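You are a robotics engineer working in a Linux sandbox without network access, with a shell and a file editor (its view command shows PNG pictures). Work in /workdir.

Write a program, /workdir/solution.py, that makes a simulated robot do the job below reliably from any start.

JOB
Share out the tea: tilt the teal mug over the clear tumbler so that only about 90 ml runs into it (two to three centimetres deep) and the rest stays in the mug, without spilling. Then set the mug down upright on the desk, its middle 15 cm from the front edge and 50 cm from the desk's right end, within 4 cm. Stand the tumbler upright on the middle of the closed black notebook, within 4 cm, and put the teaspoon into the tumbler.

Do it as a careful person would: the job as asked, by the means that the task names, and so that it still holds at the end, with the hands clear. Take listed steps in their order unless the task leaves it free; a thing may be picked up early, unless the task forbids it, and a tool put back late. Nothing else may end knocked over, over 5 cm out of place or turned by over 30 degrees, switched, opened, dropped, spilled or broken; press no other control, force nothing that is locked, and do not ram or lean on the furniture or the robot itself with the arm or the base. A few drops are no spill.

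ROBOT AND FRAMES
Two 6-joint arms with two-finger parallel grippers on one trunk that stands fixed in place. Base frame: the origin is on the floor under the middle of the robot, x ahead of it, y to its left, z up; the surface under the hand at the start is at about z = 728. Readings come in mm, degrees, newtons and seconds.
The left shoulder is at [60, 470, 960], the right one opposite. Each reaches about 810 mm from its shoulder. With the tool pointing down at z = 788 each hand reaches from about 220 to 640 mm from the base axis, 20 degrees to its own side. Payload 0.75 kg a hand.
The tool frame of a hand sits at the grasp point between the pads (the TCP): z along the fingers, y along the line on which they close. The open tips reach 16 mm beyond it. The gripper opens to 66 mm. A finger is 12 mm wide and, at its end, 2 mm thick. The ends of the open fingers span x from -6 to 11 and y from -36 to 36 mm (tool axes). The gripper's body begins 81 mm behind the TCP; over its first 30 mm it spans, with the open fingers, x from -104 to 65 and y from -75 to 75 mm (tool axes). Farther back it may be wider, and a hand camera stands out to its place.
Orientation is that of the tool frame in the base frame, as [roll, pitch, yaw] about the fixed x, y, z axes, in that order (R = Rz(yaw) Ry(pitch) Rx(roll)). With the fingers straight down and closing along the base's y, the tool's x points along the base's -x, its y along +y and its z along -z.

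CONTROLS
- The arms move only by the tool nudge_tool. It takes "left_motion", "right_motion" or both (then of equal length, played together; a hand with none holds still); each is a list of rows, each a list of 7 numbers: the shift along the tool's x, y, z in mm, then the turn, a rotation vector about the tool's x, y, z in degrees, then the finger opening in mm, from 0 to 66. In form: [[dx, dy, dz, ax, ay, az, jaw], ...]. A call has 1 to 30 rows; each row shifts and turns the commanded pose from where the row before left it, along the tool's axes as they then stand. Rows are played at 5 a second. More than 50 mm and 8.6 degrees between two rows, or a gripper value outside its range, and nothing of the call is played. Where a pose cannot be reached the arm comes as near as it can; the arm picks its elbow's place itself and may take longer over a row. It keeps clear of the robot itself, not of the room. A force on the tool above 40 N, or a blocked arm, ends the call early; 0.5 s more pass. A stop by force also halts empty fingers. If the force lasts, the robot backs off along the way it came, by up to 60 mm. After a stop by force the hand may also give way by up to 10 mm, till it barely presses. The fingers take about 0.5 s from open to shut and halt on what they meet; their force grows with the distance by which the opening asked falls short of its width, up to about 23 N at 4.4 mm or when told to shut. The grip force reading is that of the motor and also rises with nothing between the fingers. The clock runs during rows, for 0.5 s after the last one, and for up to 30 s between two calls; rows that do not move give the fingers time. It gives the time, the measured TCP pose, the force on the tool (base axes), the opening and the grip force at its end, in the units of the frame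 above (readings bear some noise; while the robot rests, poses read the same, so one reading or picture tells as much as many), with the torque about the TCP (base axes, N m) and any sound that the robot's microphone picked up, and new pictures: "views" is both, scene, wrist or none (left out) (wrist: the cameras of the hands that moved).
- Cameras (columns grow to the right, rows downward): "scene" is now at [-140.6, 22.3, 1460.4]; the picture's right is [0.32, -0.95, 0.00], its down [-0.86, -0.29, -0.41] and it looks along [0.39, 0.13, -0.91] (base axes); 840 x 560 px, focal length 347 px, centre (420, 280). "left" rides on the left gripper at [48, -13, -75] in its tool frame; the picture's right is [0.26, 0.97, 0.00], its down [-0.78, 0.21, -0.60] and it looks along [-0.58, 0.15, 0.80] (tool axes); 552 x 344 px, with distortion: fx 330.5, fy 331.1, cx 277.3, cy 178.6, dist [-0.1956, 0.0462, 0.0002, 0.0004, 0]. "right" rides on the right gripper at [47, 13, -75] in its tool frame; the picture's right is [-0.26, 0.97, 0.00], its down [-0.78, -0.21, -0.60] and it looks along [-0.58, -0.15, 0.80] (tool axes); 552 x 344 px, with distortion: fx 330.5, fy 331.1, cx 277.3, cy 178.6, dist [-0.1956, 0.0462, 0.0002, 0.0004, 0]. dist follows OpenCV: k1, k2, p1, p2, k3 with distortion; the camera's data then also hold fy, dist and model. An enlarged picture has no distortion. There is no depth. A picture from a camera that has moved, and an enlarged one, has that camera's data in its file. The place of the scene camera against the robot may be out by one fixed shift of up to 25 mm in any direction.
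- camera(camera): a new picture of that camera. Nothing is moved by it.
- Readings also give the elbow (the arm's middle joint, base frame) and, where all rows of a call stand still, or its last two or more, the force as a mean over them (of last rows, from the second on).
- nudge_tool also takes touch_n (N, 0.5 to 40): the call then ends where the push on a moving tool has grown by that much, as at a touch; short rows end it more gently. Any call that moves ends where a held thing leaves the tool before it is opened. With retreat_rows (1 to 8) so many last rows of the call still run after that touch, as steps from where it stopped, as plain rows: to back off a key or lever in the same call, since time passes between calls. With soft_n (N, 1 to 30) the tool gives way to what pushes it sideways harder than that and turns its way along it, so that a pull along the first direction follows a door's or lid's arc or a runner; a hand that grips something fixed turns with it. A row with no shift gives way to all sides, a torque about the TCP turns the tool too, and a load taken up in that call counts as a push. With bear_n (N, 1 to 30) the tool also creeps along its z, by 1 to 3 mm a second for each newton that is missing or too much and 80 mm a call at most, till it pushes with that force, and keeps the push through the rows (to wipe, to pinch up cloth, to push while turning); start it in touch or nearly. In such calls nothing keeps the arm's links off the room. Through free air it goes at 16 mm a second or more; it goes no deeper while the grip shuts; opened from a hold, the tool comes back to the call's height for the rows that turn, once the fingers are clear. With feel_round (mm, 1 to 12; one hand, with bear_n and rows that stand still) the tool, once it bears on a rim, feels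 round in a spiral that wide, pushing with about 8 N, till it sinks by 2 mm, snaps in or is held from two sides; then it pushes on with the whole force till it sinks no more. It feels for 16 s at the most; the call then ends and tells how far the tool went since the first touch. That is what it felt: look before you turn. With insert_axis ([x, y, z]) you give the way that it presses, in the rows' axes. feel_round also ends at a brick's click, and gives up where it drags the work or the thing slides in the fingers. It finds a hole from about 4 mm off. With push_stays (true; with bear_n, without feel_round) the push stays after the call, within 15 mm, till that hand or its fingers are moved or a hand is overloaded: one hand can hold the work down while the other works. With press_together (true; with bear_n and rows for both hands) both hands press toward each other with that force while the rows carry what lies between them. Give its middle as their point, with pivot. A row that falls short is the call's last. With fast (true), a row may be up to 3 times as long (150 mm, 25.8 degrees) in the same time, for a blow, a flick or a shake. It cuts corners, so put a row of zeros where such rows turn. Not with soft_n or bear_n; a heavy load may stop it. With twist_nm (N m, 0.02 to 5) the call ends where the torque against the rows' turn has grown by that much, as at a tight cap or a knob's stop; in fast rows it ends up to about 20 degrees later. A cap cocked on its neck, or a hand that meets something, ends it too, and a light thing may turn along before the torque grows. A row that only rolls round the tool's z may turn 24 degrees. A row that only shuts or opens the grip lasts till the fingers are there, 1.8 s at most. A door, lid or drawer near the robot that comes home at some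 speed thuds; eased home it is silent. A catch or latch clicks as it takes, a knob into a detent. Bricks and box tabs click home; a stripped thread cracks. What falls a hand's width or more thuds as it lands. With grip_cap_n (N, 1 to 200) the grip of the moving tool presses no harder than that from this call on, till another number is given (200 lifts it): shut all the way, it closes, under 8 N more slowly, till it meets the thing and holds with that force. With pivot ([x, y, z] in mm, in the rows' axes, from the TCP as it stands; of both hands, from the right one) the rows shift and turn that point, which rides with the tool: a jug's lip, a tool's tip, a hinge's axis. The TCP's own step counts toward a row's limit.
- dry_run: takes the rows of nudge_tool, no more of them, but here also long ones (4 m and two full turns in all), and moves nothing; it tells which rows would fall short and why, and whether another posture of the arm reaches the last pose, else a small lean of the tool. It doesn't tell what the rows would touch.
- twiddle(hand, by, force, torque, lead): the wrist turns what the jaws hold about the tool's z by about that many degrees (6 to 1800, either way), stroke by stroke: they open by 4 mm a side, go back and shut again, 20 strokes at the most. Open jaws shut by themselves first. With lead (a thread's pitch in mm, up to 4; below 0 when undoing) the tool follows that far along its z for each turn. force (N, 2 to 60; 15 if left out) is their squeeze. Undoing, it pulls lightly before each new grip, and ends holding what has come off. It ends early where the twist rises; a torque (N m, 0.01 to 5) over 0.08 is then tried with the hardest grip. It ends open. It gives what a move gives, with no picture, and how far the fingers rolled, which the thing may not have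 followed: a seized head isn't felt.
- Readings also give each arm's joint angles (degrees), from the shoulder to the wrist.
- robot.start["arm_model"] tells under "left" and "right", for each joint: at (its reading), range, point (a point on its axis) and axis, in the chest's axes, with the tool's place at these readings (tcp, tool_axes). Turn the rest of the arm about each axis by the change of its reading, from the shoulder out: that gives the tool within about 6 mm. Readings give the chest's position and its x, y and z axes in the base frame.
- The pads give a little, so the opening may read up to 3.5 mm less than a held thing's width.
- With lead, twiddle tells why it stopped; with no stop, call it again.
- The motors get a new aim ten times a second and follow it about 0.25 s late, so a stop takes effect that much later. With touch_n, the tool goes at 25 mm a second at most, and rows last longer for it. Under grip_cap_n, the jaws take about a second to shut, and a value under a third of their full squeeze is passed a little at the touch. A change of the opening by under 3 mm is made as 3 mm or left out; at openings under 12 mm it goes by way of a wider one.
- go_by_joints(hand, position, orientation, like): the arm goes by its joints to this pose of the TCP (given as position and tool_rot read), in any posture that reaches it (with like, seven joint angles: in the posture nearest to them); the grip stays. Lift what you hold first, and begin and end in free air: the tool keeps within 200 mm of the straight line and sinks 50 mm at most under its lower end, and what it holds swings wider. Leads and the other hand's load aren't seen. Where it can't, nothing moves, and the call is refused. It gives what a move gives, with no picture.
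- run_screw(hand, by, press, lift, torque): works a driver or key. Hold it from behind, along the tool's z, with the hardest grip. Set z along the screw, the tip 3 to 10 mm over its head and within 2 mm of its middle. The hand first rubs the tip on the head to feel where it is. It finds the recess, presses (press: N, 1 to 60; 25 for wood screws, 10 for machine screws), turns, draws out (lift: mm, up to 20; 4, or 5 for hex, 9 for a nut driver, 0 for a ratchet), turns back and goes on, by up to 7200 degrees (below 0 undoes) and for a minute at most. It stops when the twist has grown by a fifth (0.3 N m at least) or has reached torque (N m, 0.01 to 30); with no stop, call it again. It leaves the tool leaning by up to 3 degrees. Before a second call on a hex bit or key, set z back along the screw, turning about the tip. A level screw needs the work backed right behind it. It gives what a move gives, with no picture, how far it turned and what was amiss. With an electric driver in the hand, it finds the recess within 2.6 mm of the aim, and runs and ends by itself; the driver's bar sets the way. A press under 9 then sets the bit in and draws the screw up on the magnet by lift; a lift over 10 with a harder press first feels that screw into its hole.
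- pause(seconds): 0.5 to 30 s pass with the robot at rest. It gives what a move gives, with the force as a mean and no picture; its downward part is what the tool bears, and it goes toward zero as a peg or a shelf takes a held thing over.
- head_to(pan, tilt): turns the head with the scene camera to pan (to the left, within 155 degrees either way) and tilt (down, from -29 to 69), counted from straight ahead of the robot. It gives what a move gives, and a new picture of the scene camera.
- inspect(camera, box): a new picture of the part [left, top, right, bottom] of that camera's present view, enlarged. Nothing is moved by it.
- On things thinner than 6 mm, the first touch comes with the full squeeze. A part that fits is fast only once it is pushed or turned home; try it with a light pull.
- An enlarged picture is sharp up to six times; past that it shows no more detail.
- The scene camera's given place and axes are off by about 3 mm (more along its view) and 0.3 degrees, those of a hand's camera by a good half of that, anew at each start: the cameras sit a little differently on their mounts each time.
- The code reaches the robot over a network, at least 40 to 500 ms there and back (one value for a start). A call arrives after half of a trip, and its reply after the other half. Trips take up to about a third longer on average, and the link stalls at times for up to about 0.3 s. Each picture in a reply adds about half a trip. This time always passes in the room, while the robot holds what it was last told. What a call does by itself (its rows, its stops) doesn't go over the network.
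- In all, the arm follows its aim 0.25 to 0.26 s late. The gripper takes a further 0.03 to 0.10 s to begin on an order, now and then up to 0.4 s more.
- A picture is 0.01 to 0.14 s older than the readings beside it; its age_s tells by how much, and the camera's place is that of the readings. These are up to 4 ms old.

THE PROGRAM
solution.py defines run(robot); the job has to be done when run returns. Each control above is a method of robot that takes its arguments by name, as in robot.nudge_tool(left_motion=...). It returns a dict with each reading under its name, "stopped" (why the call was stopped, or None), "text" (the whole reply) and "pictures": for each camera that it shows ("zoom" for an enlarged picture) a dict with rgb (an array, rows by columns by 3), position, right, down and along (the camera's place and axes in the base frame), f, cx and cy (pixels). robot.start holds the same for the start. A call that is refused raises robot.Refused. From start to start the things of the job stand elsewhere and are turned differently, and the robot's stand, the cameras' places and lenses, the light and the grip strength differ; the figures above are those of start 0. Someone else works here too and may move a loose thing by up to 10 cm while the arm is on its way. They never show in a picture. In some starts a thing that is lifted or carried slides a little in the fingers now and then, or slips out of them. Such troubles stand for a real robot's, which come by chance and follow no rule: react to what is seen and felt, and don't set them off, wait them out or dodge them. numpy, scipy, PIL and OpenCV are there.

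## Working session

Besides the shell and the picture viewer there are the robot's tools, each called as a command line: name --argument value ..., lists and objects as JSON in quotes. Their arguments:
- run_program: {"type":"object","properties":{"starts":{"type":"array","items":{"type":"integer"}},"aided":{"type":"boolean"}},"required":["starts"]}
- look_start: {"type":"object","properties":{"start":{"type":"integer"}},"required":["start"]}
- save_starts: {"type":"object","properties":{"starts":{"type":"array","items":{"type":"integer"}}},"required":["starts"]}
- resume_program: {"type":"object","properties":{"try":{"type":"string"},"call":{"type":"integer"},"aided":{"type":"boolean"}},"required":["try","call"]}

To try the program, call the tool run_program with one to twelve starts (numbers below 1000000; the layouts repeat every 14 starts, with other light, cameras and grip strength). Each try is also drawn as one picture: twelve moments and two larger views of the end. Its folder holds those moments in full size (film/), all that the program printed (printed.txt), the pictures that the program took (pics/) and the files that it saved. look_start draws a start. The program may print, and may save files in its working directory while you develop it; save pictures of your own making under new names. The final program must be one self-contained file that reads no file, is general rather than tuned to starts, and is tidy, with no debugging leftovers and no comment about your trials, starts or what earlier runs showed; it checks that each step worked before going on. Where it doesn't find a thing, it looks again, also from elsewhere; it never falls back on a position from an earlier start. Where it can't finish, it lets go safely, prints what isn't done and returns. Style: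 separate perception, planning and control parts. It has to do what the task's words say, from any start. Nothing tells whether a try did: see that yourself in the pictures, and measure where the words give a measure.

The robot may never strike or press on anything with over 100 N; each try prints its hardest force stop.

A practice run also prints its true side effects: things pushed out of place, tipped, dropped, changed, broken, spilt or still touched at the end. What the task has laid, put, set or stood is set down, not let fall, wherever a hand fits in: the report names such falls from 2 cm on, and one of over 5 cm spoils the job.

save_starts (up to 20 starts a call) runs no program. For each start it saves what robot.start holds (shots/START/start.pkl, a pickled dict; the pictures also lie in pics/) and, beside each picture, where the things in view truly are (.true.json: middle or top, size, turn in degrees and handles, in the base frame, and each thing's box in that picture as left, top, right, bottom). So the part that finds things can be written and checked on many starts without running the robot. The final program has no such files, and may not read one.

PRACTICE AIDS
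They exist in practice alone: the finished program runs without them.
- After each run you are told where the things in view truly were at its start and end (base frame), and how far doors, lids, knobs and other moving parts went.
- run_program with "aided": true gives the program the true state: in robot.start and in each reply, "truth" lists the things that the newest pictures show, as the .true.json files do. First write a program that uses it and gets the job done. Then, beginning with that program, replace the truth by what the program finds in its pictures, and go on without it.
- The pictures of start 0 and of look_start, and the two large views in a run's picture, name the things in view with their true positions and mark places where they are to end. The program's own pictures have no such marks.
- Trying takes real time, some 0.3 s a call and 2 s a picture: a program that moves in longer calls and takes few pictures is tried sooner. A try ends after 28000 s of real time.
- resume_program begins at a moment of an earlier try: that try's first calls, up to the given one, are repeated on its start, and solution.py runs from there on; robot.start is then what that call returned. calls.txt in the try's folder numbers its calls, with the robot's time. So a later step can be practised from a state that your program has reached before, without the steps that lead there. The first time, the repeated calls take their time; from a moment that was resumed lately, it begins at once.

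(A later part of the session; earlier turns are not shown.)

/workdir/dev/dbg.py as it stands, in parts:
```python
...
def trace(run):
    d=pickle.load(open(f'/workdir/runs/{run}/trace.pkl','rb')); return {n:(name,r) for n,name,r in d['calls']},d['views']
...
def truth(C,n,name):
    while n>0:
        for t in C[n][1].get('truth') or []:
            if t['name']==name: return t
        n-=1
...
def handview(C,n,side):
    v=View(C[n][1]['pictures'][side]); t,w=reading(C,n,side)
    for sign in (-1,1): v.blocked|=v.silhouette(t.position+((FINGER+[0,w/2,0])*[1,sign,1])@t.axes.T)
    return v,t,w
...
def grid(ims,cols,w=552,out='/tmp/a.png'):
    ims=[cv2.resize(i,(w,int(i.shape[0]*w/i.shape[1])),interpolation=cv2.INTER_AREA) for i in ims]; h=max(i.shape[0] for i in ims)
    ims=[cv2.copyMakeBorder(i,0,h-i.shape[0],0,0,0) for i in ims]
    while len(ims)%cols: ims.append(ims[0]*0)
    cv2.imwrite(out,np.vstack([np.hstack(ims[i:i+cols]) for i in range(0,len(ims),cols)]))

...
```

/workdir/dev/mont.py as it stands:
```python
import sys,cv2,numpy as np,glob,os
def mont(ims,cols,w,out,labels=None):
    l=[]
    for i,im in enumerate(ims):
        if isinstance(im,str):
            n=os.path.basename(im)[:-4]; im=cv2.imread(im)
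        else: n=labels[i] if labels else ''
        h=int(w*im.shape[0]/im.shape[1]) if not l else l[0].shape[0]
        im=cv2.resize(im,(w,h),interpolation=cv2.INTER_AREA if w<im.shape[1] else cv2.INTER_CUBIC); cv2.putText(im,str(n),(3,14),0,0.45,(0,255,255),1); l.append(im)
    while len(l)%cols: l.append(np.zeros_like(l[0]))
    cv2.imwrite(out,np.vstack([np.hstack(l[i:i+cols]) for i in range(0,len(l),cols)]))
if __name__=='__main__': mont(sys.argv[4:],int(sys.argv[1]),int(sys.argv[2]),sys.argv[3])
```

```bash
cd /workdir/dev; cat src/f_job.py
```

```text
# ======================================================================================
# Control: the job
# ======================================================================================

# What a hand holds: how it was taken, how it now sits in the fingers, the outline that it shows
# to the hand's camera, and how far the arm's readings put it from where the head saw it.
Load = namedtuple("Load", "arm grasp grip outline drift")
PARKED = np.array([12.0, -23.0, 115.0, 0.0, 88.0, 0.0])
SEARCH_PLACES = np.array([[400, -170, DESK], [430, 270, DESK], [300, -520, DESK], [620, 50, DESK]])
SEARCH_AREA = (460, 620)
FRONT_BEVEL, END_BEVEL = 13.0, 7.0  # how far the desk's edges reach beyond where its top is seen to end
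WIDE_OPEN, RIM_OPENING, SPOON_OPENING = 66.0, 40.0, 32.0
MOST_MISHAPS = 10
CLINGING = 3.0  # tea above the lip that a short pour leaves in the mug


class Job:
    def __init__(self, robot):
        self.arms = {side: Arm(robot, side) for side in SHOULDERS}
        self.head = Head(robot)
        self.front = self.goal = self.mug = self.tumbler = self.notebook = self.load = None
        self.in_mug, self.in_tumbler = None, 0.0
        self.without_spoon = None
        self.tries = Counter()

    # ---- looking

    def room(self, without=None):
        return Room(self.front, [v for v in (self.mug, self.tumbler) if v is not None and v is not without])

    def views(self, places):
        """Pictures of these places: from the head, then from a hand if the hands are free."""
        for place in places:
            yield self.head.zoom(place, 700), place
        for place in places if self.load is None else ():
            arm = min(self.arms.values(), key=lambda arm: gap(place, SHOULDERS[arm.side]))
            facing = bearing(place - SHOULDERS[arm.side])
            posture = looking_tool(arm.side, at_height(place - 170 * heading(facing), DESK + 360), facing, self.room())
            if posture is not None:
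                arm.opening = WIDE_OPEN
                arm.go(posture, self.room())
                view = arm.look()
                arm.go(PARKED, self.room())
                yield view, place

    def seek(self, name, finder, first=None):
        places = [*([] if first is None else [at_height(first, DESK)]), *SEARCH_PLACES]
        return required(next(filter(None, (finder(*sight) for sight in self.views(places))), None), f"the {name} is not to be found")

    def locate_mug(self):
        def finder(view, _):
            for place in teal_blobs(view, DESK + 45)[:3]:
                mug = find_mug(self.head.zoom(at_height(place, DESK + 50)), place)
                if mug:
                    return mug

        self.mug = self.seek("mug", finder, self.mug and self.mug.rim)

    def locate_tumbler(self):
        def finder(view, place):
            tumbler = find_tumbler(view, place, SEARCH_AREA)
            return tumbler and self.see_tumbler(tumbler.rim)

        last = self.tumbler and self.tumbler.rim
        self.tumbler = (self.tumbler and self.see_tumbler(last)) or self.see_tumbler_on_notebook() or self.seek("tumbler", finder, last)

    def see_tumbler(self, near):
        """The tumbler if it stands near a place, on the desk or on the notebook."""
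        if self.notebook and gap(near, self.notebook.centre) < 70:
            return self.see_tumbler_on_notebook()
        return find_tumbler(self.head.zoom(near - 25 * UP), near, (70, 70))

    def see_tumbler_on_notebook(self):
        """Little of the rim shows against the black cover, but nothing else there looks like it."""
        if self.notebook is None:
            return None
        centre = self.notebook.centre
        return find_tumbler(self.head.zoom(centre + 65 * UP), centre, (130, 130), centre[2], least=0.31)

    def locate_notebook(self):
        self.notebook = self.seek("notebook", lambda view, place: find_notebook(view, place, SEARCH_AREA),
                                  self.notebook.centre if self.notebook else SEARCH_PLACES[:2].mean(0))

    def locate_spoon(self):
        return self.seek("teaspoon", lambda view, place: find_spoon(view, place, SEARCH_AREA), SEARCH_PLACES[1])

    def locate_goal(self):
        """The mug's goal, from the desk's right end (by the head) and its front edge (by a hand)."""
        self.locate_mug()
        along = wood_grain(self.head.zoom(self.mug.rim, 700), self.mug.rim)
        stretch = self.mug.rim + 600 * heading(along) + 150 * heading(along + 90)
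        ends = (find_edge(self.head.turn(pan, 52), self.mug.rim, stretch, (1000, 700), along, 60) for pan in (-45, -25, -60))
        end = next(filter(None, ends), None)
        self.head.turn()
        end = required(end, "the desk's right end is not to be found")
        front = required(next(filter(None, self.front_edges(end.outward - 90)), None), "the desk's front edge is not to be found")
        self.front = Edge(front.point + FRONT_BEVEL * heading(front.outward), end.outward - 90)
        normals = heading(np.array([self.front.outward, end.outward]))
        offsets = [self.front.point @ normals[0] - MUG_FROM_FRONT, end.point @ normals[1] + END_BEVEL - MUG_FROM_END]
        self.goal = at_height(np.linalg.solve(normals[:, :2], offsets), DESK)

    def front_edges(self, outward):
        """What the right hand sees of the front edge, with the mug as its landmark, from place after place."""
        arm = self.arms["right"]
        for back, height in ((70, 300), (40, 340), (100, 270)):
            posture = looking_tool(arm.side, at_height(self.mug.rim - back * heading(outward), DESK + height), outward, self.room())
            if posture is None:
                continue
            arm.go(posture, self.room())
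            view = arm.look()
            mug = find_mug(self.head.zoom(self.mug.rim - 45 * UP), self.mug.rim)
            seen = mug and find_rim(view, mug, white_rim, 30)
            if seen:
                aim_by_landmark(view, wrist_of(arm.tool), seen.rim, mug.rim)
                yield find_edge(view, mug.rim, mug.rim + 200 * heading(outward), (400, 400), outward, 0)

    # ---- taking and leaving things

    def park(self):
        for arm in self.arms.values():
            if np.abs(arm.joints - PARKED).max() > 5:
                if arm.tool.position[2] < DESK + 170:
                    arm.rise(DESK + 190 - arm.tool.position[2])
                arm.go(PARKED, self.room())

    def choose(self, thing, grasps):
        """The best grasp; after every two tries at a thing, the next one."""
        if not grasps:
            raise Mishap(f"no hand can move the {thing} as it needs to")
        self.tries[thing] += 1
        return grasps[(self.tries[thing] - 1) // 2 % len(grasps)]

    def take_vessel(self, vessel, grasp, outline, rise):
        """Comes down over the rim under the hand's camera, grips the wall and lifts."""
        arm = self.arms[grasp.side]
        tool = compose(grasp.frame, grasp.grip)
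        arm.opening = RIM_OPENING
        arm.go(joints_for(arm.side, moved(tool, HOVER * UP)), self.room())
        seen = vessel
        for height, reach in ((RIM_BITE + FINGER_TIP + 6, 20), (12, 10), (0, 0)):
            seen = find_rim(arm.look(), seen, outline, reach)
            if seen is None or np.linalg.norm(seen.rim - vessel.rim) > 35:
                raise Mishap("the rim is not where it was")
            arm.reach(moved(tool, seen.rim - vessel.rim + height * UP), pace=10)
        if arm.tool.position[2] > (tool.position + seen.rim - vessel.rim)[2] + 6:
            raise Mishap("the fingers do not get down over the rim")
        arm.set_fingers(0.0)
        if not 1.0 < arm.width < 10:
            raise Mishap(f"the fingers closed to {arm.width:.0f} mm on the rim")
        self.load = Load(arm, grasp, grasp.grip, outline, seen.rim - vessel.rim)
        arm.reach(moved(arm.tool, rise * UP), pace=9, within=12)
        self.check_load()
        self.check_bite()

    def take_spoon(self, spoon, grasp):
        """Comes down over the handle under the hand's camera, feels for the desk, grips and lifts."""
        arm = self.arms[grasp.side]
        askew = bearing(grasp.frame.axes[:, 0]) - spoon.yaw
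        arm.opening = WIDE_OPEN
        arm.go(joints_for(arm.side, compose(compose(grasp.frame, grasp.grip), Pose(np.array([25.0, 0, -70]), np.eye(3)))), self.room())
        seen = spoon
        for height, size, opening in ((30, 60, 50.0), (11, 30, SPOON_OPENING)):
            seen = required(find_spoon(arm.look(), seen.centre, (size, size), seen.yaw + np.arange(-12, 13, 3)), "the teaspoon is not where it was")
            arm.opening = opening
            arm.reach(moved(compose(upright(seen.centre, seen.yaw + askew), grasp.grip), height * UP), pace=10)
        arm.touch_down(25)
        arm.set_fingers(0.0, pressing=True)
        if not 2.0 < arm.width < 14:
            raise Mishap(f"the fingers closed to {arm.width:.0f} mm on the teaspoon")
        self.load = Load(arm, grasp, grasp.grip, None, seen.centre - spoon.centre)
        arm.rise(SPOON_RISE)
        self.check_load()

    def check_load(self):
        """Makes sure that the thing is still held, and sees how a vessel sits in the fingers."""
        arm, outline = self.load.arm, self.load.outline
        if arm.width < 1.0:
            raise Mishap("what the hand held has slipped out")
        if outline:
            frame = compose(arm.tool, invert(self.load.grasp.grip))
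            seen = find_held_rim(arm.look(), Vessel(frame.position, frame.axes[:, 2]), arm.tool, mug_outline if outline is white_rim else outline)
            if seen:
                self.load = self.load._replace(grip=grip_of(seen, arm.tool))

    def sight_mug(self):
        """Corrects the held mug's grip and drift by what the head sees; gives the picture, or None."""
        arm, frame = self.load.arm, self.held_frame()
        guess = Vessel(frame.position - self.load.drift, frame.axes[:, 2])
        view = self.head.zoom(guess.rim - 45 * guess.axis)
        view.block_black()
        seen = find_held_mug(view, guess)
        if seen is None:
            return None
        view.blocked |= view.silhouette(mug_body(seen, 2))
        twist = turn_onto(guess.axis, seen.axis)
        pivot = (wrist_of(arm.tool) + arm.tool.position) / 2
        frame = Pose(pivot + twist @ (frame.position - pivot), twist @ frame.axes)
        self.load = self.load._replace(grip=compose(invert(frame), arm.tool), drift=frame.position - seen.rim)
        return view

    def held_frame(self):
        """The load's frame by the arm's readings."""
        return compose(self.load.arm.tool, invert(self.load.grip))

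    def tool_for(self, frame):
        """The tool pose that brings the load to a frame."""
        return moved(compose(frame, self.load.grip), self.load.drift)

    def stand(self, frame):
        """Lowers the load from above a frame until it bears, lets go and rises."""
        self.load.arm.reach(moved(self.tool_for(frame), 15 * UP), pace=10, within=4)
        self.lower(45)

    def lower(self, most):
        arm = self.load.arm
        arm.touch_down(most)
        arm.set_fingers(RIM_OPENING if self.load.outline else SPOON_OPENING)
        self.load = None
        arm.rise(HOVER)

    def stand_mug(self, place):
        arm, room = self.load.arm, self.room(self.mug)
        handle_offset = self.mug.handle - bearing(self.load.grasp.frame.axes[:, 0])
        spots = mug_spots(place, handle_offset, room)
        _, frame, way = required(set_down_way(arm.side, arm.joints, self.load.grip, spots, room, MUG_RISE), "the mug's place is out of reach")
        arm.move(way, pace=22)
        self.check_load()
        arm.reach(moved(self.tool_for(frame), 45 * UP), within=8)
        self.check_load()
        self.sight_mug()
        self.stand(frame)
        self.mug = Vessel(frame.position, UP, bearing(frame.axes[:, 0]) + handle_offset)

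    def put_back(self):
        """Returns what a hand holds to where it was taken from."""
        arm, origin = self.load.arm, self.load.grasp.frame
        place = self.held_frame().position - self.load.drift
        if gap(place, origin.position) > 25:
            with suppress(Mishap):
                arm.rise(max(origin.position[2] + SPOON_RISE - place[2], 30))
            if self.load.outline is white_rim:
                return self.stand_mug(origin.position)
            arm.move(required(carry(arm.side, arm.joints, self.load.grip, moved(origin, SPOON_RISE * UP)), "there is no way back"), pace=20)
        self.check_load()
        self.stand(origin)

    def recover(self):
        """Leaves the hands empty, open and out of the way."""
        if self.load and self.load.arm.width >= 1.0:
            self.put_back()
        self.load = None
        for arm in self.arms.values():
            if arm.opening < SPOON_OPENING:
                arm.set_fingers(SPOON_OPENING)
        self.park()

    def give_up(self):
        """Ends with empty hands: what cannot be put back is lowered where it is."""
        with suppress(Mishap):
            self.recover()
        if self.load:
            with suppress(Mishap):
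                self.lower(250)

    # ---- the steps

    def survey(self):
        self.head.turn()
        self.locate_goal()

    def share_tea(self):
        """Pours the tumbler's share and stands the mug on its goal."""
        self.locate_mug()
        self.locate_tumbler()
        if not self.in_tumbler:
            self.in_mug = required(tea_in_mug(self.head.zoom(self.mug.rim - 45 * UP), self.mug), "the tea in the mug is not to be seen")
        grasp = self.choose("mug", pour_grasps(self.mug, self.tumbler, self.goal, self.ready_tilt(), self.room(self.mug), self.head.position))
        self.take_vessel(self.mug, grasp, white_rim, MUG_RISE)
        for _ in range(3):
            if not self.tea_is_shared():
                self.pour()
        self.stand_mug(self.goal)

    def ready_tilt(self):
        return min(tilt_holding(self.in_mug) - 20, 45)

    def pour(self):
        """Brings the mug's lip over the tumbler, tilts it as far as the rest allows, and measures the share."""
        arm, total = self.load.arm, self.in_mug + self.in_tumbler
        ready, start = self.ready_tilt(), tilt_holding(self.in_mug) - 9
        facing = self.bring_mug_over(ready)
        for rise in (15, 0, 0, 0, 0):
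            view = required(self.sight_mug(), "the mug is not to be seen in the hand")
            target = moved(self.tool_for(pour_frame(self.tumbler, facing, start)), rise * UP)
            if not rise and np.linalg.norm(target.position - arm.tool.position) < 3:
                break
            arm.reach(target, pace=8, within=2)
        self.check_tumbler(view)
        end = min(tilt_holding(total - SHARE - CLINGING), 88)
        tools = [self.tool_for(pour_frame(self.tumbler, facing, tilt)) for tilt in pour_tilts(start, end)]
        postures = required(track(arm.side, tools, arm.joints), "there is no way to pour")[1:]
        self.in_mug, self.in_tumbler = total - SHARE, SHARE
        with suppress(Stall):
            arm.follow(postures)
        arm.reach(self.tool_for(ready_frame(self.tumbler, facing, ready)), pace=10, within=10)
        self.check_load()
        self.in_tumbler = tea_in_tumbler(self.head.zoom(self.tumbler.rim - 25 * UP), self.tumbler) or SHARE
        self.in_mug = total - self.in_tumbler
        print(f"The tumbler holds {self.in_tumbler:.0f} ml.")

    def bring_mug_over(self, tilt):
        """Carries the mug over the tumbler, following it if it is moved; gives the side that it pours from."""
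        arm = self.load.arm
        for _ in range(3):
            tumbler = self.tumbler
            _, facing, way = required(pour_way(arm.side, arm.joints, self.load.grip, tumbler, tilt, self.room(self.mug), self.head.position),
                                      "there is no way to pour")
            arm.move(way, pace=22)
            self.check_load()
            self.check_bite()
            self.locate_tumbler()
            if gap(self.tumbler.rim, tumbler.rim) < 15:
                return facing
        raise Mishap("the tumbler does not stay in its place")

    def move_mug(self):
        room = self.room(self.mug)
        grasp = self.choose("mug", transfer_grasps(self.mug, mug_spots(self.goal, 90, room), room, MUG_RISE))
        self.take_vessel(self.mug, grasp, white_rim, MUG_RISE)
        self.stand_mug(self.goal)

    def move_tumbler(self):
        room = self.room(self.tumbler)
        grasp = self.choose("tumbler", transfer_grasps(self.tumbler, tumbler_spots(self.notebook), room, TUMBLER_RISE))
        self.take_vessel(self.tumbler, grasp, glass_rim, TUMBLER_RISE + NOTEBOOK_THICKNESS)
        arm = self.load.arm
        for _ in range(3):
            notebook = self.notebook
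            _, frame, way = required(set_down_way(arm.side, arm.joints, self.load.grip, tumbler_spots(notebook), room, TUMBLER_RISE),
                                     "the notebook is out of reach")
            arm.move(way, pace=20)
            self.check_load()
            self.locate_notebook()
            if gap(self.notebook.centre, notebook.centre) < 15:
                break
        self.stand(frame)
        self.tumbler = Vessel(frame.position)

    def put_spoon(self):
        spoon, tumbler, room = self.locate_spoon(), self.tumbler, self.room()
        before = self.head.zoom(tumbler.rim)
        self.take_spoon(spoon, self.choose("teaspoon", spoon_grasps(spoon, tumbler, room, self.head.position)))
        arm = self.load.arm
        _, facing, slope, way = required(spoon_way(arm.side, arm.joints, self.load.grip, tumbler, room, self.head.position),
                                         "the tumbler is out of reach")
        arm.move(way, pace=25)
        self.check_load()
        view = self.head.zoom(tumbler.rim)
        shift = required(find_held_spoon(view, before, self.held_frame()), "the teaspoon is not to be seen in the hand")
        self.check_tumbler(view)
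        for frame in (spoon_entry, spoon_frame):
            arm.reach(moved(compose(frame(tumbler, facing, slope), self.load.grip), -shift), pace=8)
        arm.set_fingers(SPOON_OPENING)
        self.load, self.without_spoon = None, (before, tumbler)
        arm.reach(moved(arm.tool, 20 * UP - 50 * arm.tool.axes[:, 2]), within=10)

    # ---- checks

    def check_bite(self):
        if self.load.grip.position[2] > self.load.grasp.grip.position[2] + 13:
            raise Mishap("the rim has slid too far in the fingers")

    def check_tumbler(self, view):
        seen = find_tumbler(view, self.tumbler.rim, (30, 30), self.tumbler.rim[2] - TUMBLER_HEIGHT, least=0.3)
        if seen is None or gap(seen.rim, self.tumbler.rim) > 8:
            raise Mishap("the tumbler is not where it was")

    def tea_is_shared(self):
        return self.in_tumbler > SHARE - 14

    def mug_is_placed(self):
        """Whether the mug is on its goal, or as near as the tumbler lets it come."""
        self.locate_mug()
        self.locate_tumbler()
        middle = self.mug.rim + (HANDLE_REACH - MUG_RADIUS) / 4 * heading(self.mug.handle)
        return gap(middle, self.goal) < (20 if gap(self.tumbler.rim, self.goal) > 130 else 90)

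    def tumbler_is_placed(self):
        self.locate_notebook()
        return gap(self.tumbler.rim, self.notebook.centre) < 26

    def spoon_is_placed(self):
        return self.without_spoon and spoon_shows_in(self.head.zoom(self.tumbler.rim), self.tumbler, *self.without_spoon)


def run(robot):
    job = Job(robot)
    steps = [("finding the mug's place", lambda: job.goal is not None, job.survey),
             ("sharing the tea", job.tea_is_shared, job.share_tea),
             ("setting down the mug", job.mug_is_placed, job.move_mug),
             ("standing the tumbler on the notebook", job.tumbler_is_placed, job.move_tumbler),
             ("putting the teaspoon into the tumbler", job.spoon_is_placed, job.put_spoon)]
    reached = 0
    for _ in range(len(steps) + MOST_MISHAPS):
        try:
            job.recover()
            for reached, (_, is_done, step) in enumerate(steps):
                if not is_done():
                    step()
                    break
            else:
                print("The job is done.")
                return
        except Mishap as mishap:
            print(f"While {steps[reached][0]}: {mishap}.")
    job.give_up()
    print("Not done:", ", ".join(name for name, _, _ in steps[reached:]))
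```

```bash
cd /workdir/dev; cat dbg.py tracer.py t9.py t6.py; ls ../runs | tail -20
```

```text
import sol,numpy as np,cv2,json,glob,pickle,time
from sol import *
from mont import mont
np.set_printoptions(precision=1,suppress=True,linewidth=200)
FITS=[]; MATCH=[]
_fo=sol.fit_outline; _bm=sol.best_match
def fo(view,outline,*a,**k):
    f=_fo(view,outline,*a,**k); FITS.append((view,outline,f)); return f
def bm(*a):
    m=_bm(*a); MATCH.append(m); return m
sol.fit_outline=fo; sol.best_match=bm
def last():
    "best fit since last call"
    b=max(FITS,key=lambda e:e[2].quality); FITS.clear(); return b
def draw(e,crop=0,z=1):
    view,outline,f=e
    im=cv2.resize(view.rgb[:,:,::-1].astype(np.uint8),None,fx=z,fy=z,interpolation=cv2.INTER_CUBIC)
    U=np.concatenate([contour_pixels(view,c)[0] for c in outline(f.params)])
    for u in U:
        if view.shows(u): cv2.circle(im,tuple(np.round(((u+.5)*z-.5)*16).astype(int)),14,(0,255,0),-1,cv2.LINE_AA,4)
    if crop:
        c=((U.min(0)+U.max(0))/2*z).astype(int); im=cv2.getRectSubPix(im,(crop,crop),(float(c[0]),float(c[1])))
    cv2.putText(im,'%.2f'%f.quality,(3,im.shape[0]-5),0,0.5,(0,255,255),1)
    return im
def pic(f):
    p=json.load(open(f[:-4]+'.json')); p['rgb']=cv2.imread(f)[:,:,::-1].copy(); return p
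def trace(run):
    d=pickle.load(open(f'/workdir/runs/{run}/trace.pkl','rb')); return {n:(name,r) for n,name,r in d['calls']},d['views']
def reading(C,n,side):
    while side+'_position' not in C[n][1]: n-=1
    r=C[n][1]; return Pose(np.array(r[side+'_position'],float),Rotation.from_euler('xyz',r[side+'_tool_rot'],degrees=True).as_matrix()),r[side+'_width']
def truth(C,n,name):
    while n>0:
        for t in C[n][1].get('truth') or []:
            if t['name']==name: return t
        n-=1
def toolview(C,n,side):
    v=View(C[n][1]['pictures'][side]); t,w=reading(C,n,side)
    v.position=t.axes.T@(v.position-t.position); v.axes=v.axes@t.axes; return v,w
def handview(C,n,side):
    v=View(C[n][1]['pictures'][side]); t,w=reading(C,n,side)
    for sign in (-1,1): v.blocked|=v.silhouette(t.position+((FINGER+[0,w/2,0])*[1,sign,1])@t.axes.T)
    return v,t,w
def drawm(e,**k):
    im=draw(e,**k); c,_=cv2.findContours(e[0].blocked,cv2.RETR_LIST,cv2.CHAIN_APPROX_SIMPLE); cv2.drawContours(im,c,-1,(0,0,255),1); return im
def grid(ims,cols,w=552,out='/tmp/a.png'):
    ims=[cv2.resize(i,(w,int(i.shape[0]*w/i.shape[1])),interpolation=cv2.INTER_AREA) for i in ims]; h=max(i.shape[0] for i in ims)
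    ims=[cv2.copyMakeBorder(i,0,h-i.shape[0],0,0,0) for i in ims]
    while len(ims)%cols: ims.append(ims[0]*0)
    cv2.imwrite(out,np.vstack([np.hstack(ims[i:i+cols]) for i in range(0,len(ims),cols)]))

def headview(C,V,n):
    p=list(C[n][1]['pictures'].values())[0]; return View(p,V[n]-np.array(p['position']))
"""dev wrapper: logs perception results and arm moves to log.txt"""
import sol,numpy as np,traceback,time,pickle,os
np.set_printoptions(precision=1,suppress=True,linewidth=220)
F=None; ST={'call':0,'truth':{},'depth':0}
def log(*a): print(*a,file=F,flush=True)
def fmt(x):
    if isinstance(x,tuple) and hasattr(x,'_fields'):
        if isinstance(x,sol.Vessel): return f"rim{x.rim} tilt {sol.tilt_of(x.axis):.1f}@{sol.bearing(x.axis):.0f} h{x.handle if x.handle is None else round(x.handle)}"
        if isinstance(x,sol.Flat): return f"{x.centre} yaw {x.yaw:.0f}"
        if isinstance(x,sol.Edge): return f"{x.point} out {x.outward:.1f}"
        if isinstance(x,sol.Grasp): return f"{x.side} face {sol.bearing(x.frame.axes[:,0]):.0f} lean {np.degrees(np.arcsin(sol.compose(x.frame,x.grip).axes[2,0])):.0f}"
    if isinstance(x,float): return f"{x:.1f}"
    return str(x)
Q=[];M=[]
def install():
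    fo=sol.fit_outline; bm=sol.best_match
    def f1(*a,**k): r=fo(*a,**k); Q.append(r.quality); return r
    def f2(*a): r=bm(*a); M.append(r[0]); return r
    sol.fit_outline=f1; sol.best_match=f2
    def wrapf(name):
        f=getattr(sol,name)
        def g(*a,**k):
            Q.clear(); M.clear(); r=f(*a,**k)
            log(f"  [{ST['call']}] {name}: {fmt(r)} q={max(Q) if Q else 0:.2f}"+(f" m={M[-1]:.2f}" if M else '')+(f" pic={getattr(a[0],'tag','')}" if isinstance(a[0],sol.View) else '')); return r
        setattr(sol,name,g)
    for n in 'camera_shift find_mug find_held_mug tea_in_mug tea_in_tumbler find_tumbler find_rim find_held_rim find_held_spoon spoon_shows_in find_notebook find_spoon find_edge'.split():
        if hasattr(sol,n): wrapf(n)
    ch=sol.Job.choose
    def choose(s,t,g):
        r=ch(s,t,g); log('  choose',t,len(g),fmt(r)); return r
    sol.Job.choose=choose
    vi=sol.View.__init__
    def vinit(s,p,*a): vi(s,p,*a); s.tag=ST['call']; ST['views'].append((ST['call'],s.position.copy()))
    sol.View.__init__=vinit
    fl=sol.Arm.follow
    def follow(s,P,*a,**k):
        try: fl(s,P,*a,**k)
        finally:
            w=sol.tool_pose(s.side,P[-1]); log(f"  [{ST['call']}] {s.side[0]} n={len(P)} at {s.tool.position} err {s.tool.position-w.position} w={s.width} t={ST['clock']:.0f}")
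    sol.Arm.follow=follow
    for n,f in list(vars(sol.Job).items()):
        if callable(f) and n in 'share_tea pour stand_mug move_mug move_tumbler put_spoon take_spoon take_vessel check_load stand put_back recover sight_mug locate_goal'.split():
            def mk(n,f):
                def g(s,*a,**k):
                    if n not in('check_load','sight_mug'): log(f"{n} [{ST['call']}]",TR())
                    try: r=f(s,*a,**k)
                    except sol.Mishap as e: log('MISHAP in',n,e); raise
                    if n=='check_load' and s.load: log('  grip',s.load.grip.position,s.load.grip.axes[:,2]*57.3,'drift',s.load.drift)
                    if n=='sight_mug': log('  sighted grip',s.load.grip.position,s.load.grip.axes[:,2]*57.3,'drift',s.load.drift)
                    if n=='locate_goal': log('  goal',s.goal)
                    return r
                return g
            setattr(sol.Job,n,mk(n,f))
def TR():
    return ' '.join(f"{k[:3]}{t['centre']}/{t.get('yaw')}/{t.get('tilt')}" for k,t in ST['truth'].items())
class Spy:
    def __init__(s,robot): s.r=robot; s.start=robot.start; s.Refused=robot.Refused
    def __getattr__(s,n):
        f=getattr(s.r,n)
        def g(**k):
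            r=f(**k); ST['call']+=1; ST['clock']=r.get('clock',0)
            for t in r.get('truth') or []:
                if t['name'] in('mug','tumbler','notebook','teaspoon'): ST['truth'][t['name']]=t
            ST['all'].append((ST['call'],n,{a:b for a,b in r.items()}))
            if r.get('stopped'): log('STOPPED',r['stopped'],'|',r['clock'])
            return r
        return g
def run(robot):
    global F
    F=open('log.txt','w'); ST['views']=[]; ST['all']=[]; ST['clock']=0; install()
    try: sol.run(Spy(robot))
    except Exception: log(traceback.format_exc()); print(traceback.format_exc()[-300:])
    finally: pickle.dump(dict(calls=ST['all'],views=dict(ST['views'])),open('trace.pkl','wb'))
from dbg import *
import re,sys
ims=[]
for run in sys.argv[1:]:
    C,_=trace(run); L=open(f'../runs/{run}/log.txt').read().split('\n'); gi=None
    for i,l in enumerate(L):
        m=re.search(r'plan_(pour|transfer): (\w+) face (\S+) lean (\S+)',l)
        if m: kind,side,face,lean=m[1],m[2],float(m[3]),float(m[4]); grip=None
        m=re.search(r'\[(\d+)\] [lr] n=3 at',l)
        if l.startswith('  grip'):
            n=int(re.search(r'\[(\d+)\]',L[i-1])[1])
            if grip is None:
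                k=n-2; t,_=reading(C,k,side); fr=upright(np.zeros(3),face)
                grip=min((rim_grip(le,f) for le in (0,-15,15,-25,25,-35,35) for f in (1,-1)),key=lambda g:np.linalg.norm(fr.axes@g.axes-t.axes))
            v,t,w=handview(C,n,side); f=compose(t,invert(grip)); g=Vessel(f.position,f.axes[:,2])
            tr=truth(C,n,'mug' if kind=='pour' else 'tumbler')
            for o in ([mug_outline] if kind=='pour' else [glass_rim]):
                t0=time.time(); r=find_held_rim(v,g,t,o); e=last()
                print(run,n,o.__name__,'q %.2f'%e[2].quality,e[2].params,r and (r.rim-47*r.axis,round(tilt_of(r.axis))),'true',tr['centre'],tr['tilt'],'%.1fs'%(time.time()-t0))
            if kind!='pour': ims.append(drawm(e))
grid(ims,3,552)
from dbg import *
import sys
from multiprocessing import Pool
L=pickle.load(open('layouts.pkl','rb')); eye=np.array([-130,0,1460.])
np.set_printoptions(precision=0)
def desc(g):
    t=compose(g.frame,g.grip); return f"{g.side[0]} f{bearing(g.frame.axes[:,0]):4.0f} l{np.degrees(np.arcsin(-t.axes[2,0])):3.0f} e{joints_for(g.side,t)[2]:3.0f}"
def one(a):
    i,seed=a; T=L[i]; rng=np.random.default_rng(seed*100+i)
    def P(k):
        c=np.array(T[k]['centre'],float)
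        return c+(rng.uniform(40,100)*heading(rng.uniform(0,360)) if seed and k==mv else 0)
    mv=rng.choice(['mug','tumbler','notebook','teaspoon'])
    t0=time.time(); m=T['mug']; mug=Vessel(at_height(P('mug')-19*heading(m['yaw']),824),UP,m['yaw']); tum=Vessel(at_height(P('tumbler'),818.7))
    G=T['desk front']['yaw']; d=np.array(T['desk front']['top']); front=Edge(d+130*heading(G-90),G-90); goal=d+20*heading(G+90)+170*heading(G)
    s=f"{i:2} {mv[:3] if seed else ''} d{gap(mug.rim,tum.rim):.0f}"
    if gap(mug.rim,tum.rim)<85 or Room(front).distance(np.array([mug.rim,tum.rim]))<70: return None
    room=Room(front,[tum]); g=(pour_grasps(mug,tum,goal,35,room,eye) or [None])[0]
    if g is None: return s+' MUG none'
    q=joints_for(g.side,moved(compose(g.frame,g.grip),120*UP)); c,f,way=pour_way(g.side,q,g.grip,tum,35,room,eye)
    pq=track(g.side,[compose(pour_frame(tum,f,t),g.grip) for t in np.linspace(43,85,8)],way[-1])
    ho=wrap(mug.handle-bearing(g.frame.axes[:,0])); r=set_down_way(g.side,way[-1],g.grip,mug_spots(goal,ho,room),room,120)
    if r is None: return s+' SET none'
    c2,fr,w2=r
    s+=f" MUG {desc(g)} pour {c:.1f} f{f} e{way[:,2].min():.0f}/{pq[:,2].min():.0f} set {c2:.1f} {gap(fr.position,goal):.0f}"
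    mug2=Vessel(fr.position,UP,bearing(fr.axes[:,0])+ho); room=Room(front,[mug2]); nb=at_height(P('notebook'),741+90.7)
    spots=tumbler_spots(Flat(nb-90.7*UP,0)); g=(transfer_grasps(tum,spots,room,55) or [None])[0]
    if g:
        q=joints_for(g.side,moved(compose(g.frame,g.grip),55*UP)); c,fr,w=set_down_way(g.side,q,g.grip,spots,room,55); s+=f" | TUM {desc(g)} {c:.1f} e{w[:,2].min():.0f} off{gap(fr.position,nb):.0f}"
    else: s+=' | TUM none'
    tum2=Vessel(nb); room=Room(front,[mug2,tum2]); sp=Flat(at_height(P('teaspoon'),DESK),T['teaspoon']['yaw']); g=(spoon_grasps(sp,tum2,room,eye) or [None])[0]
    if g:
        q=joints_for(g.side,moved(compose(g.frame,g.grip),110*UP)); c,f,sl,w=spoon_way(g.side,q,g.grip,tum2,room,eye); t=compose(spoon_frame(tum2,f,sl),g.grip)
        s+=f" | SP {desc(g)} in {c:.1f} f{f} s{sl} e{w[:,2].min():.0f} clr{room.clearance(t,False):.0f}"
    else: s+=' | SP none'
    return s+f' {time.time()-t0:.0f}s'
if __name__=='__main__':
    seeds=[int(a) for a in sys.argv[1:]] or [0]
    for s in Pool(2).imap(one,[(i,s) for s in seeds for i in L]):
        if s: print(s,flush=True)
013_start0
014_start0
014_start1
014_start2
014_start3
015_start0
015_start1
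015_start2
015_start3
016_start2
016_start3
016_start4
016_start9
017_start0
018_start12
018_start4
018_start8
018_start9
019_start4
019_start8
```

```bash
cd /workdir/dev; cat exp6.py; cat exp6.json; grep -n -E "MISHAP|grip|find_held|choose|^[a-z_]+ \[" ../runs/018_start4/log.txt | cut -c1-220 | head -80
```

```text
"repeated carry of the mug with different grips"
import sol,tracer,os,pickle,json,traceback
from sol import *
from tracer import ST,log
def cycle(job,robot,cfg,home,k):
    arm=job.arms['right']; depth,cap,lean=cfg
    arm.opening=40; 
    job.head.zoom(np.array([350,-270,780.]),500); m=ST['truth']['mug']
    if m['tilt']>5: return 'tipped'
    mug=Vessel(at_height(np.array(m['centre'])-19*heading(m['yaw']),824),UP,m['yaw']); job.mug=mug
    sol.RIM_BITE=depth-16
    G=[g for c,g in rim_grasps(mug,job.room(mug),100) if g.side=='right' and abs(np.degrees(np.arcsin(g.grip.axes[2,0]))-lean)<1 and g.grip.axes[0,1]*1>0 or 0]
    G=G or [g for c,g in rim_grasps(mug,job.room(mug),100) if g.side=='right']
    robot.extra={'grip_cap_n':cap}
    out=[]
    def meas():
        m=ST['truth']['mug']; out.append((round(m['centre'][2]+49-arm.tool.position[2]+16),m['tilt'],arm.width,round(-job.load.grip.position[2]+16)))
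    try:
        job.check_bite=lambda:None
        job.take_vessel(mug,G[0],white_rim,70); meas()
        f=upright(home+70*UP,bearing(G[0].frame.axes[:,0]))
        for d in ([20,-70,0],[0,0,0]):
            arm.reach(job.tool_for(moved(f,d)),pace=6,within=15); job.check_load(); meas()
        job.stand(moved(f,-70*UP))
    except Mishap as e:
        out.append(str(e)[-30:]); 
        if job.load and arm.width>=1: job.put_back()
        job.load=None; arm.set_fingers(40); arm.rise(60)
    arm.reach(moved(arm.tool,(940-arm.tool.position[2])*UP),within=30)
    return out
class Spy(tracer.Spy):
    extra=None
    def nudge_tool(s,**k):
        if s.extra: k.update(s.extra); s.extra=None
        return s.__getattr__('nudge_tool')(**k)
def run(robot):
    tracer.F=open('log.txt','w'); ST['views']=[]; ST['all']=[]; ST['clock']=0; tracer.install()
    CFG=json.load(open('/workdir/dev/exp6.json'))
    robot=Spy(robot)
    try:
        job=Job(robot); job.park(); job.head.turn(); job.locate_mug(); job.locate_tumbler()
        home=np.array([max(job.mug.rim[0],350),min(job.tumbler.rim[1]-170,-270),824.])
        for k,cfg in enumerate(CFG):
            r=cycle(job,robot,cfg,home,k); print(cfg,*r if r!='tipped' else [r])
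            if r=='tipped': break
    except Exception: print(traceback.format_exc()[-400:])
    finally: pickle.dump(dict(calls=ST['all'],views=dict(ST['views'])),open('trace.pkl','wb'))
[[46, 200, 0], [46, 16, 0], [36, 200, 0], [36, 16, 0], [46, 200, 0], [46, 16, 0], [36, 200, 0], [36, 16, 0], [46, 200, 0], [46, 16, 0], [36, 200, 0], [36, 16, 0]]1:recover [0] 
6:locate_goal [3] mug[366.0, -262.0, 775.0]/-95.0/0 tum[286.0, -134.0, 774.0]/113.0/0 not[387.0, 112.0, 734.0]/-180.0/0 tea[308.0, 350.0, 735.0]/-27.0/0
17:recover [12] mug[366.0, -262.0, 775.0]/-95.0/0 tum[286.0, -134.0, 774.0]/113.0/0 not[387.0, 112.0, 734.0]/-180.0/0 tea[308.0, 350.0, 735.0]/-27.0/0
20:share_tea [14] mug[366.0, -262.0, 775.0]/-95.0/0 tum[286.0, -134.0, 774.0]/113.0/0 not[387.0, 112.0, 734.0]/-180.0/0 tea[308.0, 350.0, 735.0]/-27.0/0
25:  choose mug 36 right face 157 lean 10
26:take_vessel [19] mug[366.0, -262.0, 775.0]/-95.0/0 tum[286.0, -134.0, 774.0]/113.0/0 not[387.0, 112.0, 734.0]/-180.0/0 tea[308.0, 350.0, 735.0]/-27.0/0
36:  [29] find_held_rim: rim[ 359.9 -256.3  912.3] tilt 5.5@-90 hNone q=0.80 pic=29
37:  grip [37.1 -7.1  6. ] [ -1.8  15.2 -55.2] drift [-4.  -5.7 -1.2]
38:MISHAP in take_vessel the rim has slid too far in the fingers
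39:MISHAP in share_tea the rim has slid too far in the fingers
40:recover [29] mug[358.0, -269.0, 863.0]/-108.0/4 tum[286.0, -134.0, 774.0]/113.0/0 not[387.0, 112.0, 734.0]/-180.0/0 tea[308.0, 350.0, 735.0]/-27.0/0
41:put_back [29] mug[358.0, -269.0, 863.0]/-108.0/4 tum[286.0, -134.0, 774.0]/113.0/0 not[387.0, 112.0, 734.0]/-180.0/0 tea[308.0, 350.0, 735.0]/-27.0/0
42:  [30] find_held_rim: rim[ 360.  -256.   912.7] tilt 5.5@-90 hNone q=0.78 pic=30
43:  grip [37.  -6.8  5.6] [ -1.8  15.2 -55.2] drift [-4.  -5.7 -1.2]
44:stand [30] mug[358.0, -268.0, 863.0]/-108.0/4 tum[286.0, -134.0, 774.0]/113.0/0 not[387.0, 112.0, 734.0]/-180.0/0 tea[308.0, 350.0, 735.0]/-27.0/0
57:share_tea [42] mug[362.0, -263.0, 775.0]/-108.0/0 tum[286.0, -134.0, 774.0]/113.0/0 not[387.0, 112.0, 734.0]/-180.0/0 tea[308.0, 350.0, 735.0]/-27.0/0
61:  choose mug 36 right face 145 lean 10
62:take_vessel [46] mug[362.0, -263.0, 775.0]/-108.0/0 tum[286.0, -134.0, 774.0]/113.0/0 not[387.0, 112.0, 734.0]/-180.0/0 tea[308.0, 350.0, 735.0]/-27.0/0
72:  [56] find_held_rim: rim[ 358.9 -251.   938.8] tilt 5.3@66 hNone q=0.89 pic=56
73:  grip [ 36.4  -3.9 -20.6] [  1.1   5.1 -57.1] drift [-4.8 -5.1 -1.2]
74:pour [56] mug[354.0, -270.0, 894.0]/-118.0/7 tum[286.0, -134.0, 774.0]/113.0/0 not[387.0, 112.0, 734.0]/-180.0/0 tea[308.0, 350.0, 735.0]/-27.0/0
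76:  [58] find_held_rim: None q=0.43 pic=58
77:  grip [ 36.4  -3.9 -20.6] [  1.1   5.1 -57.1] drift [-4.8 -5.1 -1.2]
79:  [60] find_held_mug: rim[295.4 -81.6 907.7] tilt 35.5@-95 hNone q=0.60 pic=60
80:  sighted grip [ 35.1   1.6 -19.9] [  0.3   8.2 -56.7] drift [ -4.8 -15.2  39.6]
82:  [62] find_held_mug: rim[270.9 -97.8 923. ] tilt 42.4@-99 hNone q=0.88 pic=62
83:  sighted grip [ 42.2  10.4 -17.9] [  4.4  13.3 -55.6] drift [ 16.  -30.1  22.8]
86:MISHAP in pour the right arm was stopped in row 7 (right hand): the held thing left the tool
87:MISHAP in share_tea the right arm was stopped in row 7 (right hand): the held thing left the tool
88:recover [63] mug[254.0, 37.0, 759.0]/169.0/89 tum[283.0, -141.0, 774.0]/100.0/0 not[387.0, 112.0, 734.0]/-180.0/0 tea[308.0, 350.0, 735.0]/-27.0/0
91:share_tea [65] mug[254.0, 37.0, 759.0]/169.0/89 tum[283.0, -141.0, 774.0]/100.0/0 not[387.0, 112.0, 734.0]/-180.0/0 tea[308.0, 350.0, 735.0]/-27.0/0
105:MISHAP in share_tea the mug is not to be found
106:recover [87] mug[254.0, 37.0, 759.0]/169.0/89 tum[283.0, -141.0, 774.0]/100.0/0 not[387.0, 112.0, 734.0]/-180.0/0 tea[308.0, 350.0, 735.0]/-27.0/0
107:share_tea [87] mug[254.0, 37.0, 759.0]/169.0/89 tum[283.0, -141.0, 774.0]/100.0/0 not[387.0, 112.0, 734.0]/-180.0/0 tea[308.0, 350.0, 735.0]/-27.0/0
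121:MISHAP in share_tea the mug is not to be found
122:recover [109] mug[254.0, 37.0, 759.0]/169.0/89 tum[283.0, -141.0, 774.0]/100.0/0 not[387.0, 112.0, 734.0]/-180.0/0 tea[308.0, 350.0, 735.0]/-27.0/0
123:share_tea [109] mug[254.0, 37.0, 759.0]/169.0/89 tum[283.0, -141.0, 774.0]/100.0/0 not[387.0, 112.0, 734.0]/-180.0/0 tea[308.0, 350.0, 735.0]/-27.0/0
137:MISHAP in share_tea the mug is not to be found
138:recover [131] mug[254.0, 37.0, 759.0]/169.0/89 tum[283.0, -141.0, 774.0]/100.0/0 not[387.0, 112.0, 734.0]/-180.0/0 tea[308.0, 350.0, 735.0]/-27.0/0
139:share_tea [131] mug[254.0, 37.0, 759.0]/169.0/89 tum[283.0, -141.0, 774.0]/100.0/0 not[387.0, 112.0, 734.0]/-180.0/0 tea[308.0, 350.0, 735.0]/-27.0/0
153:MISHAP in share_tea the mug is not to be found
154:recover [153] mug[254.0, 37.0, 759.0]/169.0/89 tum[283.0, -141.0, 774.0]/100.0/0 not[387.0, 112.0, 734.0]/-180.0/0 tea[308.0, 350.0, 735.0]/-27.0/0
155:share_tea [153] mug[254.0, 37.0, 759.0]/169.0/89 tum[283.0, -141.0, 774.0]/100.0/0 not[387.0, 112.0, 734.0]/-180.0/0 tea[308.0, 350.0, 735.0]/-27.0/0
169:MISHAP in share_tea the mug is not to be found
170:recover [175] mug[254.0, 37.0, 759.0]/169.0/89 tum[283.0, -141.0, 774.0]/100.0/0 not[387.0, 112.0, 734.0]/-180.0/0 tea[308.0, 350.0, 735.0]/-27.0/0
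171:share_tea [175] mug[254.0, 37.0, 759.0]/169.0/89 tum[283.0, -141.0, 774.0]/100.0/0 not[387.0, 112.0, 734.0]/-180.0/0 tea[308.0, 350.0, 735.0]/-27.0/0
185:MISHAP in share_tea the mug is not to be found
186:recover [197] mug[254.0, 37.0, 759.0]/169.0/89 tum[283.0, -141.0, 774.0]/100.0/0 not[387.0, 112.0, 734.0]/-180.0/0 tea[308.0, 350.0, 735.0]/-27.0/0
187:share_tea [197] mug[254.0, 37.0, 759.0]/169.0/89 tum[283.0, -141.0, 774.0]/100.0/0 not[387.0, 112.0, 734.0]/-180.0/0 tea[308.0, 350.0, 735.0]/-27.0/0
201:MISHAP in share_tea the mug is not to be found
202:recover [219] mug[254.0, 37.0, 759.0]/169.0/89 tum[283.0, -141.0, 774.0]/100.0/0 not[387.0, 112.0, 734.0]/-180.0/0 tea[308.0, 350.0, 735.0]/-27.0/0
203:share_tea [219] mug[254.0, 37.0, 759.0]/169.0/89 tum[283.0, -141.0, 774.0]/100.0/0 not[387.0, 112.0, 734.0]/-180.0/0 tea[308.0, 350.0, 735.0]/-27.0/0
217:MISHAP in share_tea the mug is not to be found
218:recover [241] mug[254.0, 37.0, 759.0]/169.0/89 tum[283.0, -141.0, 774.0]/100.0/0 not[387.0, 112.0, 734.0]/-180.0/0 tea[308.0, 350.0, 735.0]/-27.0/0
219:share_tea [241] mug[254.0, 37.0, 759.0]/169.0/89 tum[283.0, -141.0, 774.0]/100.0/0 not[387.0, 112.0, 734.0]/-180.0/0 tea[308.0, 350.0, 735.0]/-27.0/0
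233:MISHAP in share_tea the mug is not to be found
234:recover [263] mug[254.0, 37.0, 759.0]/169.0/89 tum[283.0, -141.0, 774.0]/100.0/0 not[387.0, 112.0, 734.0]/-180.0/0 tea[308.0, 350.0, 735.0]/-27.0/0
235:share_tea [263] mug[254.0, 37.0, 759.0]/169.0/89 tum[283.0, -141.0, 774.0]/100.0/0 not[387.0, 112.0, 734.0]/-180.0/0 tea[308.0, 350.0, 735.0]/-27.0/0
249:MISHAP in share_tea the mug is not to be found
250:recover [285] mug[254.0, 37.0, 759.0]/169.0/89 tum[283.0, -141.0, 774.0]/100.0/0 not[387.0, 112.0, 734.0]/-180.0/0 tea[308.0, 350.0, 735.0]/-27.0/0
251:share_tea [285] mug[254.0, 37.0, 759.0]/169.0/89 tum[283.0, -141.0, 774.0]/100.0/0 not[387.0, 112.0, 734.0]/-180.0/0 tea[308.0, 350.0, 735.0]/-27.0/0
265:MISHAP in share_tea the mug is not to be found
266:recover [307] mug[254.0, 37.0, 759.0]/169.0/89 tum[283.0, -141.0, 774.0]/100.0/0 not[387.0, 112.0, 734.0]/-180.0/0 tea[308.0, 350.0, 735.0]/-27.0/0
267:share_tea [307] mug[254.0, 37.0, 759.0]/169.0/89 tum[283.0, -141.0, 774.0]/100.0/0 not[387.0, 112.0, 734.0]/-180.0/0 tea[308.0, 350.0, 735.0]/-27.0/0
281:MISHAP in share_tea the mug is not to be found
282:recover [329] mug[254.0, 37.0, 759.0]/169.0/89 tum[283.0, -141.0, 774.0]/100.0/0 not[387.0, 112.0, 734.0]/-180.0/0 tea[308.0, 350.0, 735.0]/-27.0/0
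```

```bash
cd /workdir/dev; cat > t19.py <<'E'
from dbg import *
import sys
run=sys.argv[1]; side=sys.argv[2]; C,V=trace(run); ims=[]
for n in map(int,sys.argv[3:]):
    v,t,w=handview(C,n,side); im=v.rgb[:,:,::-1].astype(np.uint8).copy()
    c,_=cv2.findContours(v.blocked,cv2.RETR_LIST,cv2.CHAIN_APPROX_SIMPLE); cv2.drawContours(im,c,-1,(0,0,255),1)
    cv2.putText(im,f'{n} w={w}',(3,20),0,0.6,(0,255,255),1); ims.append(im)
grid(ims,3,552)
E
python - <<'E'
import sys; sys.path.insert(0,'/workdir/dev')
from dbg import *
C,V=trace('018_start4')
print([(n,list(r.get('pictures',{}))) for n,(k,r) in C.items() if k=='camera'])
E
```

```text
[(11, ['right']), (21, ['right']), (23, ['right']), (25, ['right']), (29, ['right']), (30, ['right']), (48, ['right']), (50, ['right']), (52, ['right']), (56, ['right']), (58, ['right']), (75, ['right']), (79, ['right']), (82, ['left']), (86, ['right']), (97, ['right']), (101, ['right']), (104, ['left']), (108, ['right']), (119, ['right']), (123, ['right']), (126, ['left']), (130, ['right']), (141, ['right']), (145, ['right']), (148, ['left']), (152, ['right']), (163, ['right']), (167, ['right']), (170, ['left']), (174, ['right']), (185, ['right']), (189, ['right']), (192, ['left']), (196, ['right']), (207, ['right']), (211, ['right']), (214, ['left']), (218, ['right']), (229, ['right']), (233, ['right']), (236, ['left']), (240, ['right']), (251, ['right']), (255, ['right']), (258, ['left']), (262, ['right']), (273, ['right']), (277, ['right']), (280, ['left']), (284, ['right']), (295, ['right']), (299, ['right']), (302, ['left']), (306, ['right']), (317, ['right']), (321, ['right']), (324, ['left']), (328, ['right'])]
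```

```bash
cd /workdir/dev; python t19.py 018_start4 right 25 29 56 58 && python - <<'E'
import sys; sys.path.insert(0,'/workdir/dev')
from dbg import *
C,V=trace('018_start4')
for n in range(52,64):
    k,r=C[n]
    t=truth(C,n,'mug')
    print(n,k,r.get('clock'),r.get('right_position'),r.get('right_tool_rot'),r.get('right_width'),r.get('right_grasp_force'),t['centre'],t['tilt'],r.get('sound'))
E
```

```text
52 camera None None None None None [362.0, -263.0, 775.0] 0 None
53 nudge_tool 106.1 [333.1, -229.5, 802.8] [-179.8, -9.9, -125.2] 39.5 0.1 [362.0, -263.0, 775.0] 0 None
54 nudge_tool 107.6 [332.5, -228.8, 802.0] [-179.6, -9.8, -125.1] 4.6 33.1 [358.0, -268.0, 778.0] 4 None
55 nudge_tool 112.8 [330.5, -228.6, 917.3] [179.9, -10.3, -125.1] 4.0 33.2 [354.0, -270.0, 893.0] 7 None
56 camera None None None None None [354.0, -270.0, 894.0] 7 None
57 nudge_tool 118.8 [289.7, -56.6, 951.3] [144.2, -4.3, -176.4] 4.0 33.1 [273.0, -55.0, 872.0] 34 None
58 camera None None None None None [273.0, -55.0, 872.0] 34 None
59 inspect None None None None None [273.0, -55.0, 872.0] 34 None
60 inspect None None None None None [273.0, -55.0, 872.0] 34 None
61 nudge_tool 123.5 [278.3, -83.9, 960.1] [133.2, -5.1, -174.3] 3.8 32.9 [258.0, -68.0, 884.0] 43 None
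62 inspect None None None None None [258.0, -68.0, 884.0] 43 None
63 nudge_tool 127.0 [289.7, -92.2, 940.4] [127.3, -8.0, -170.3] 0.0 25.6 [254.0, 37.0, 759.0] 89 None
```

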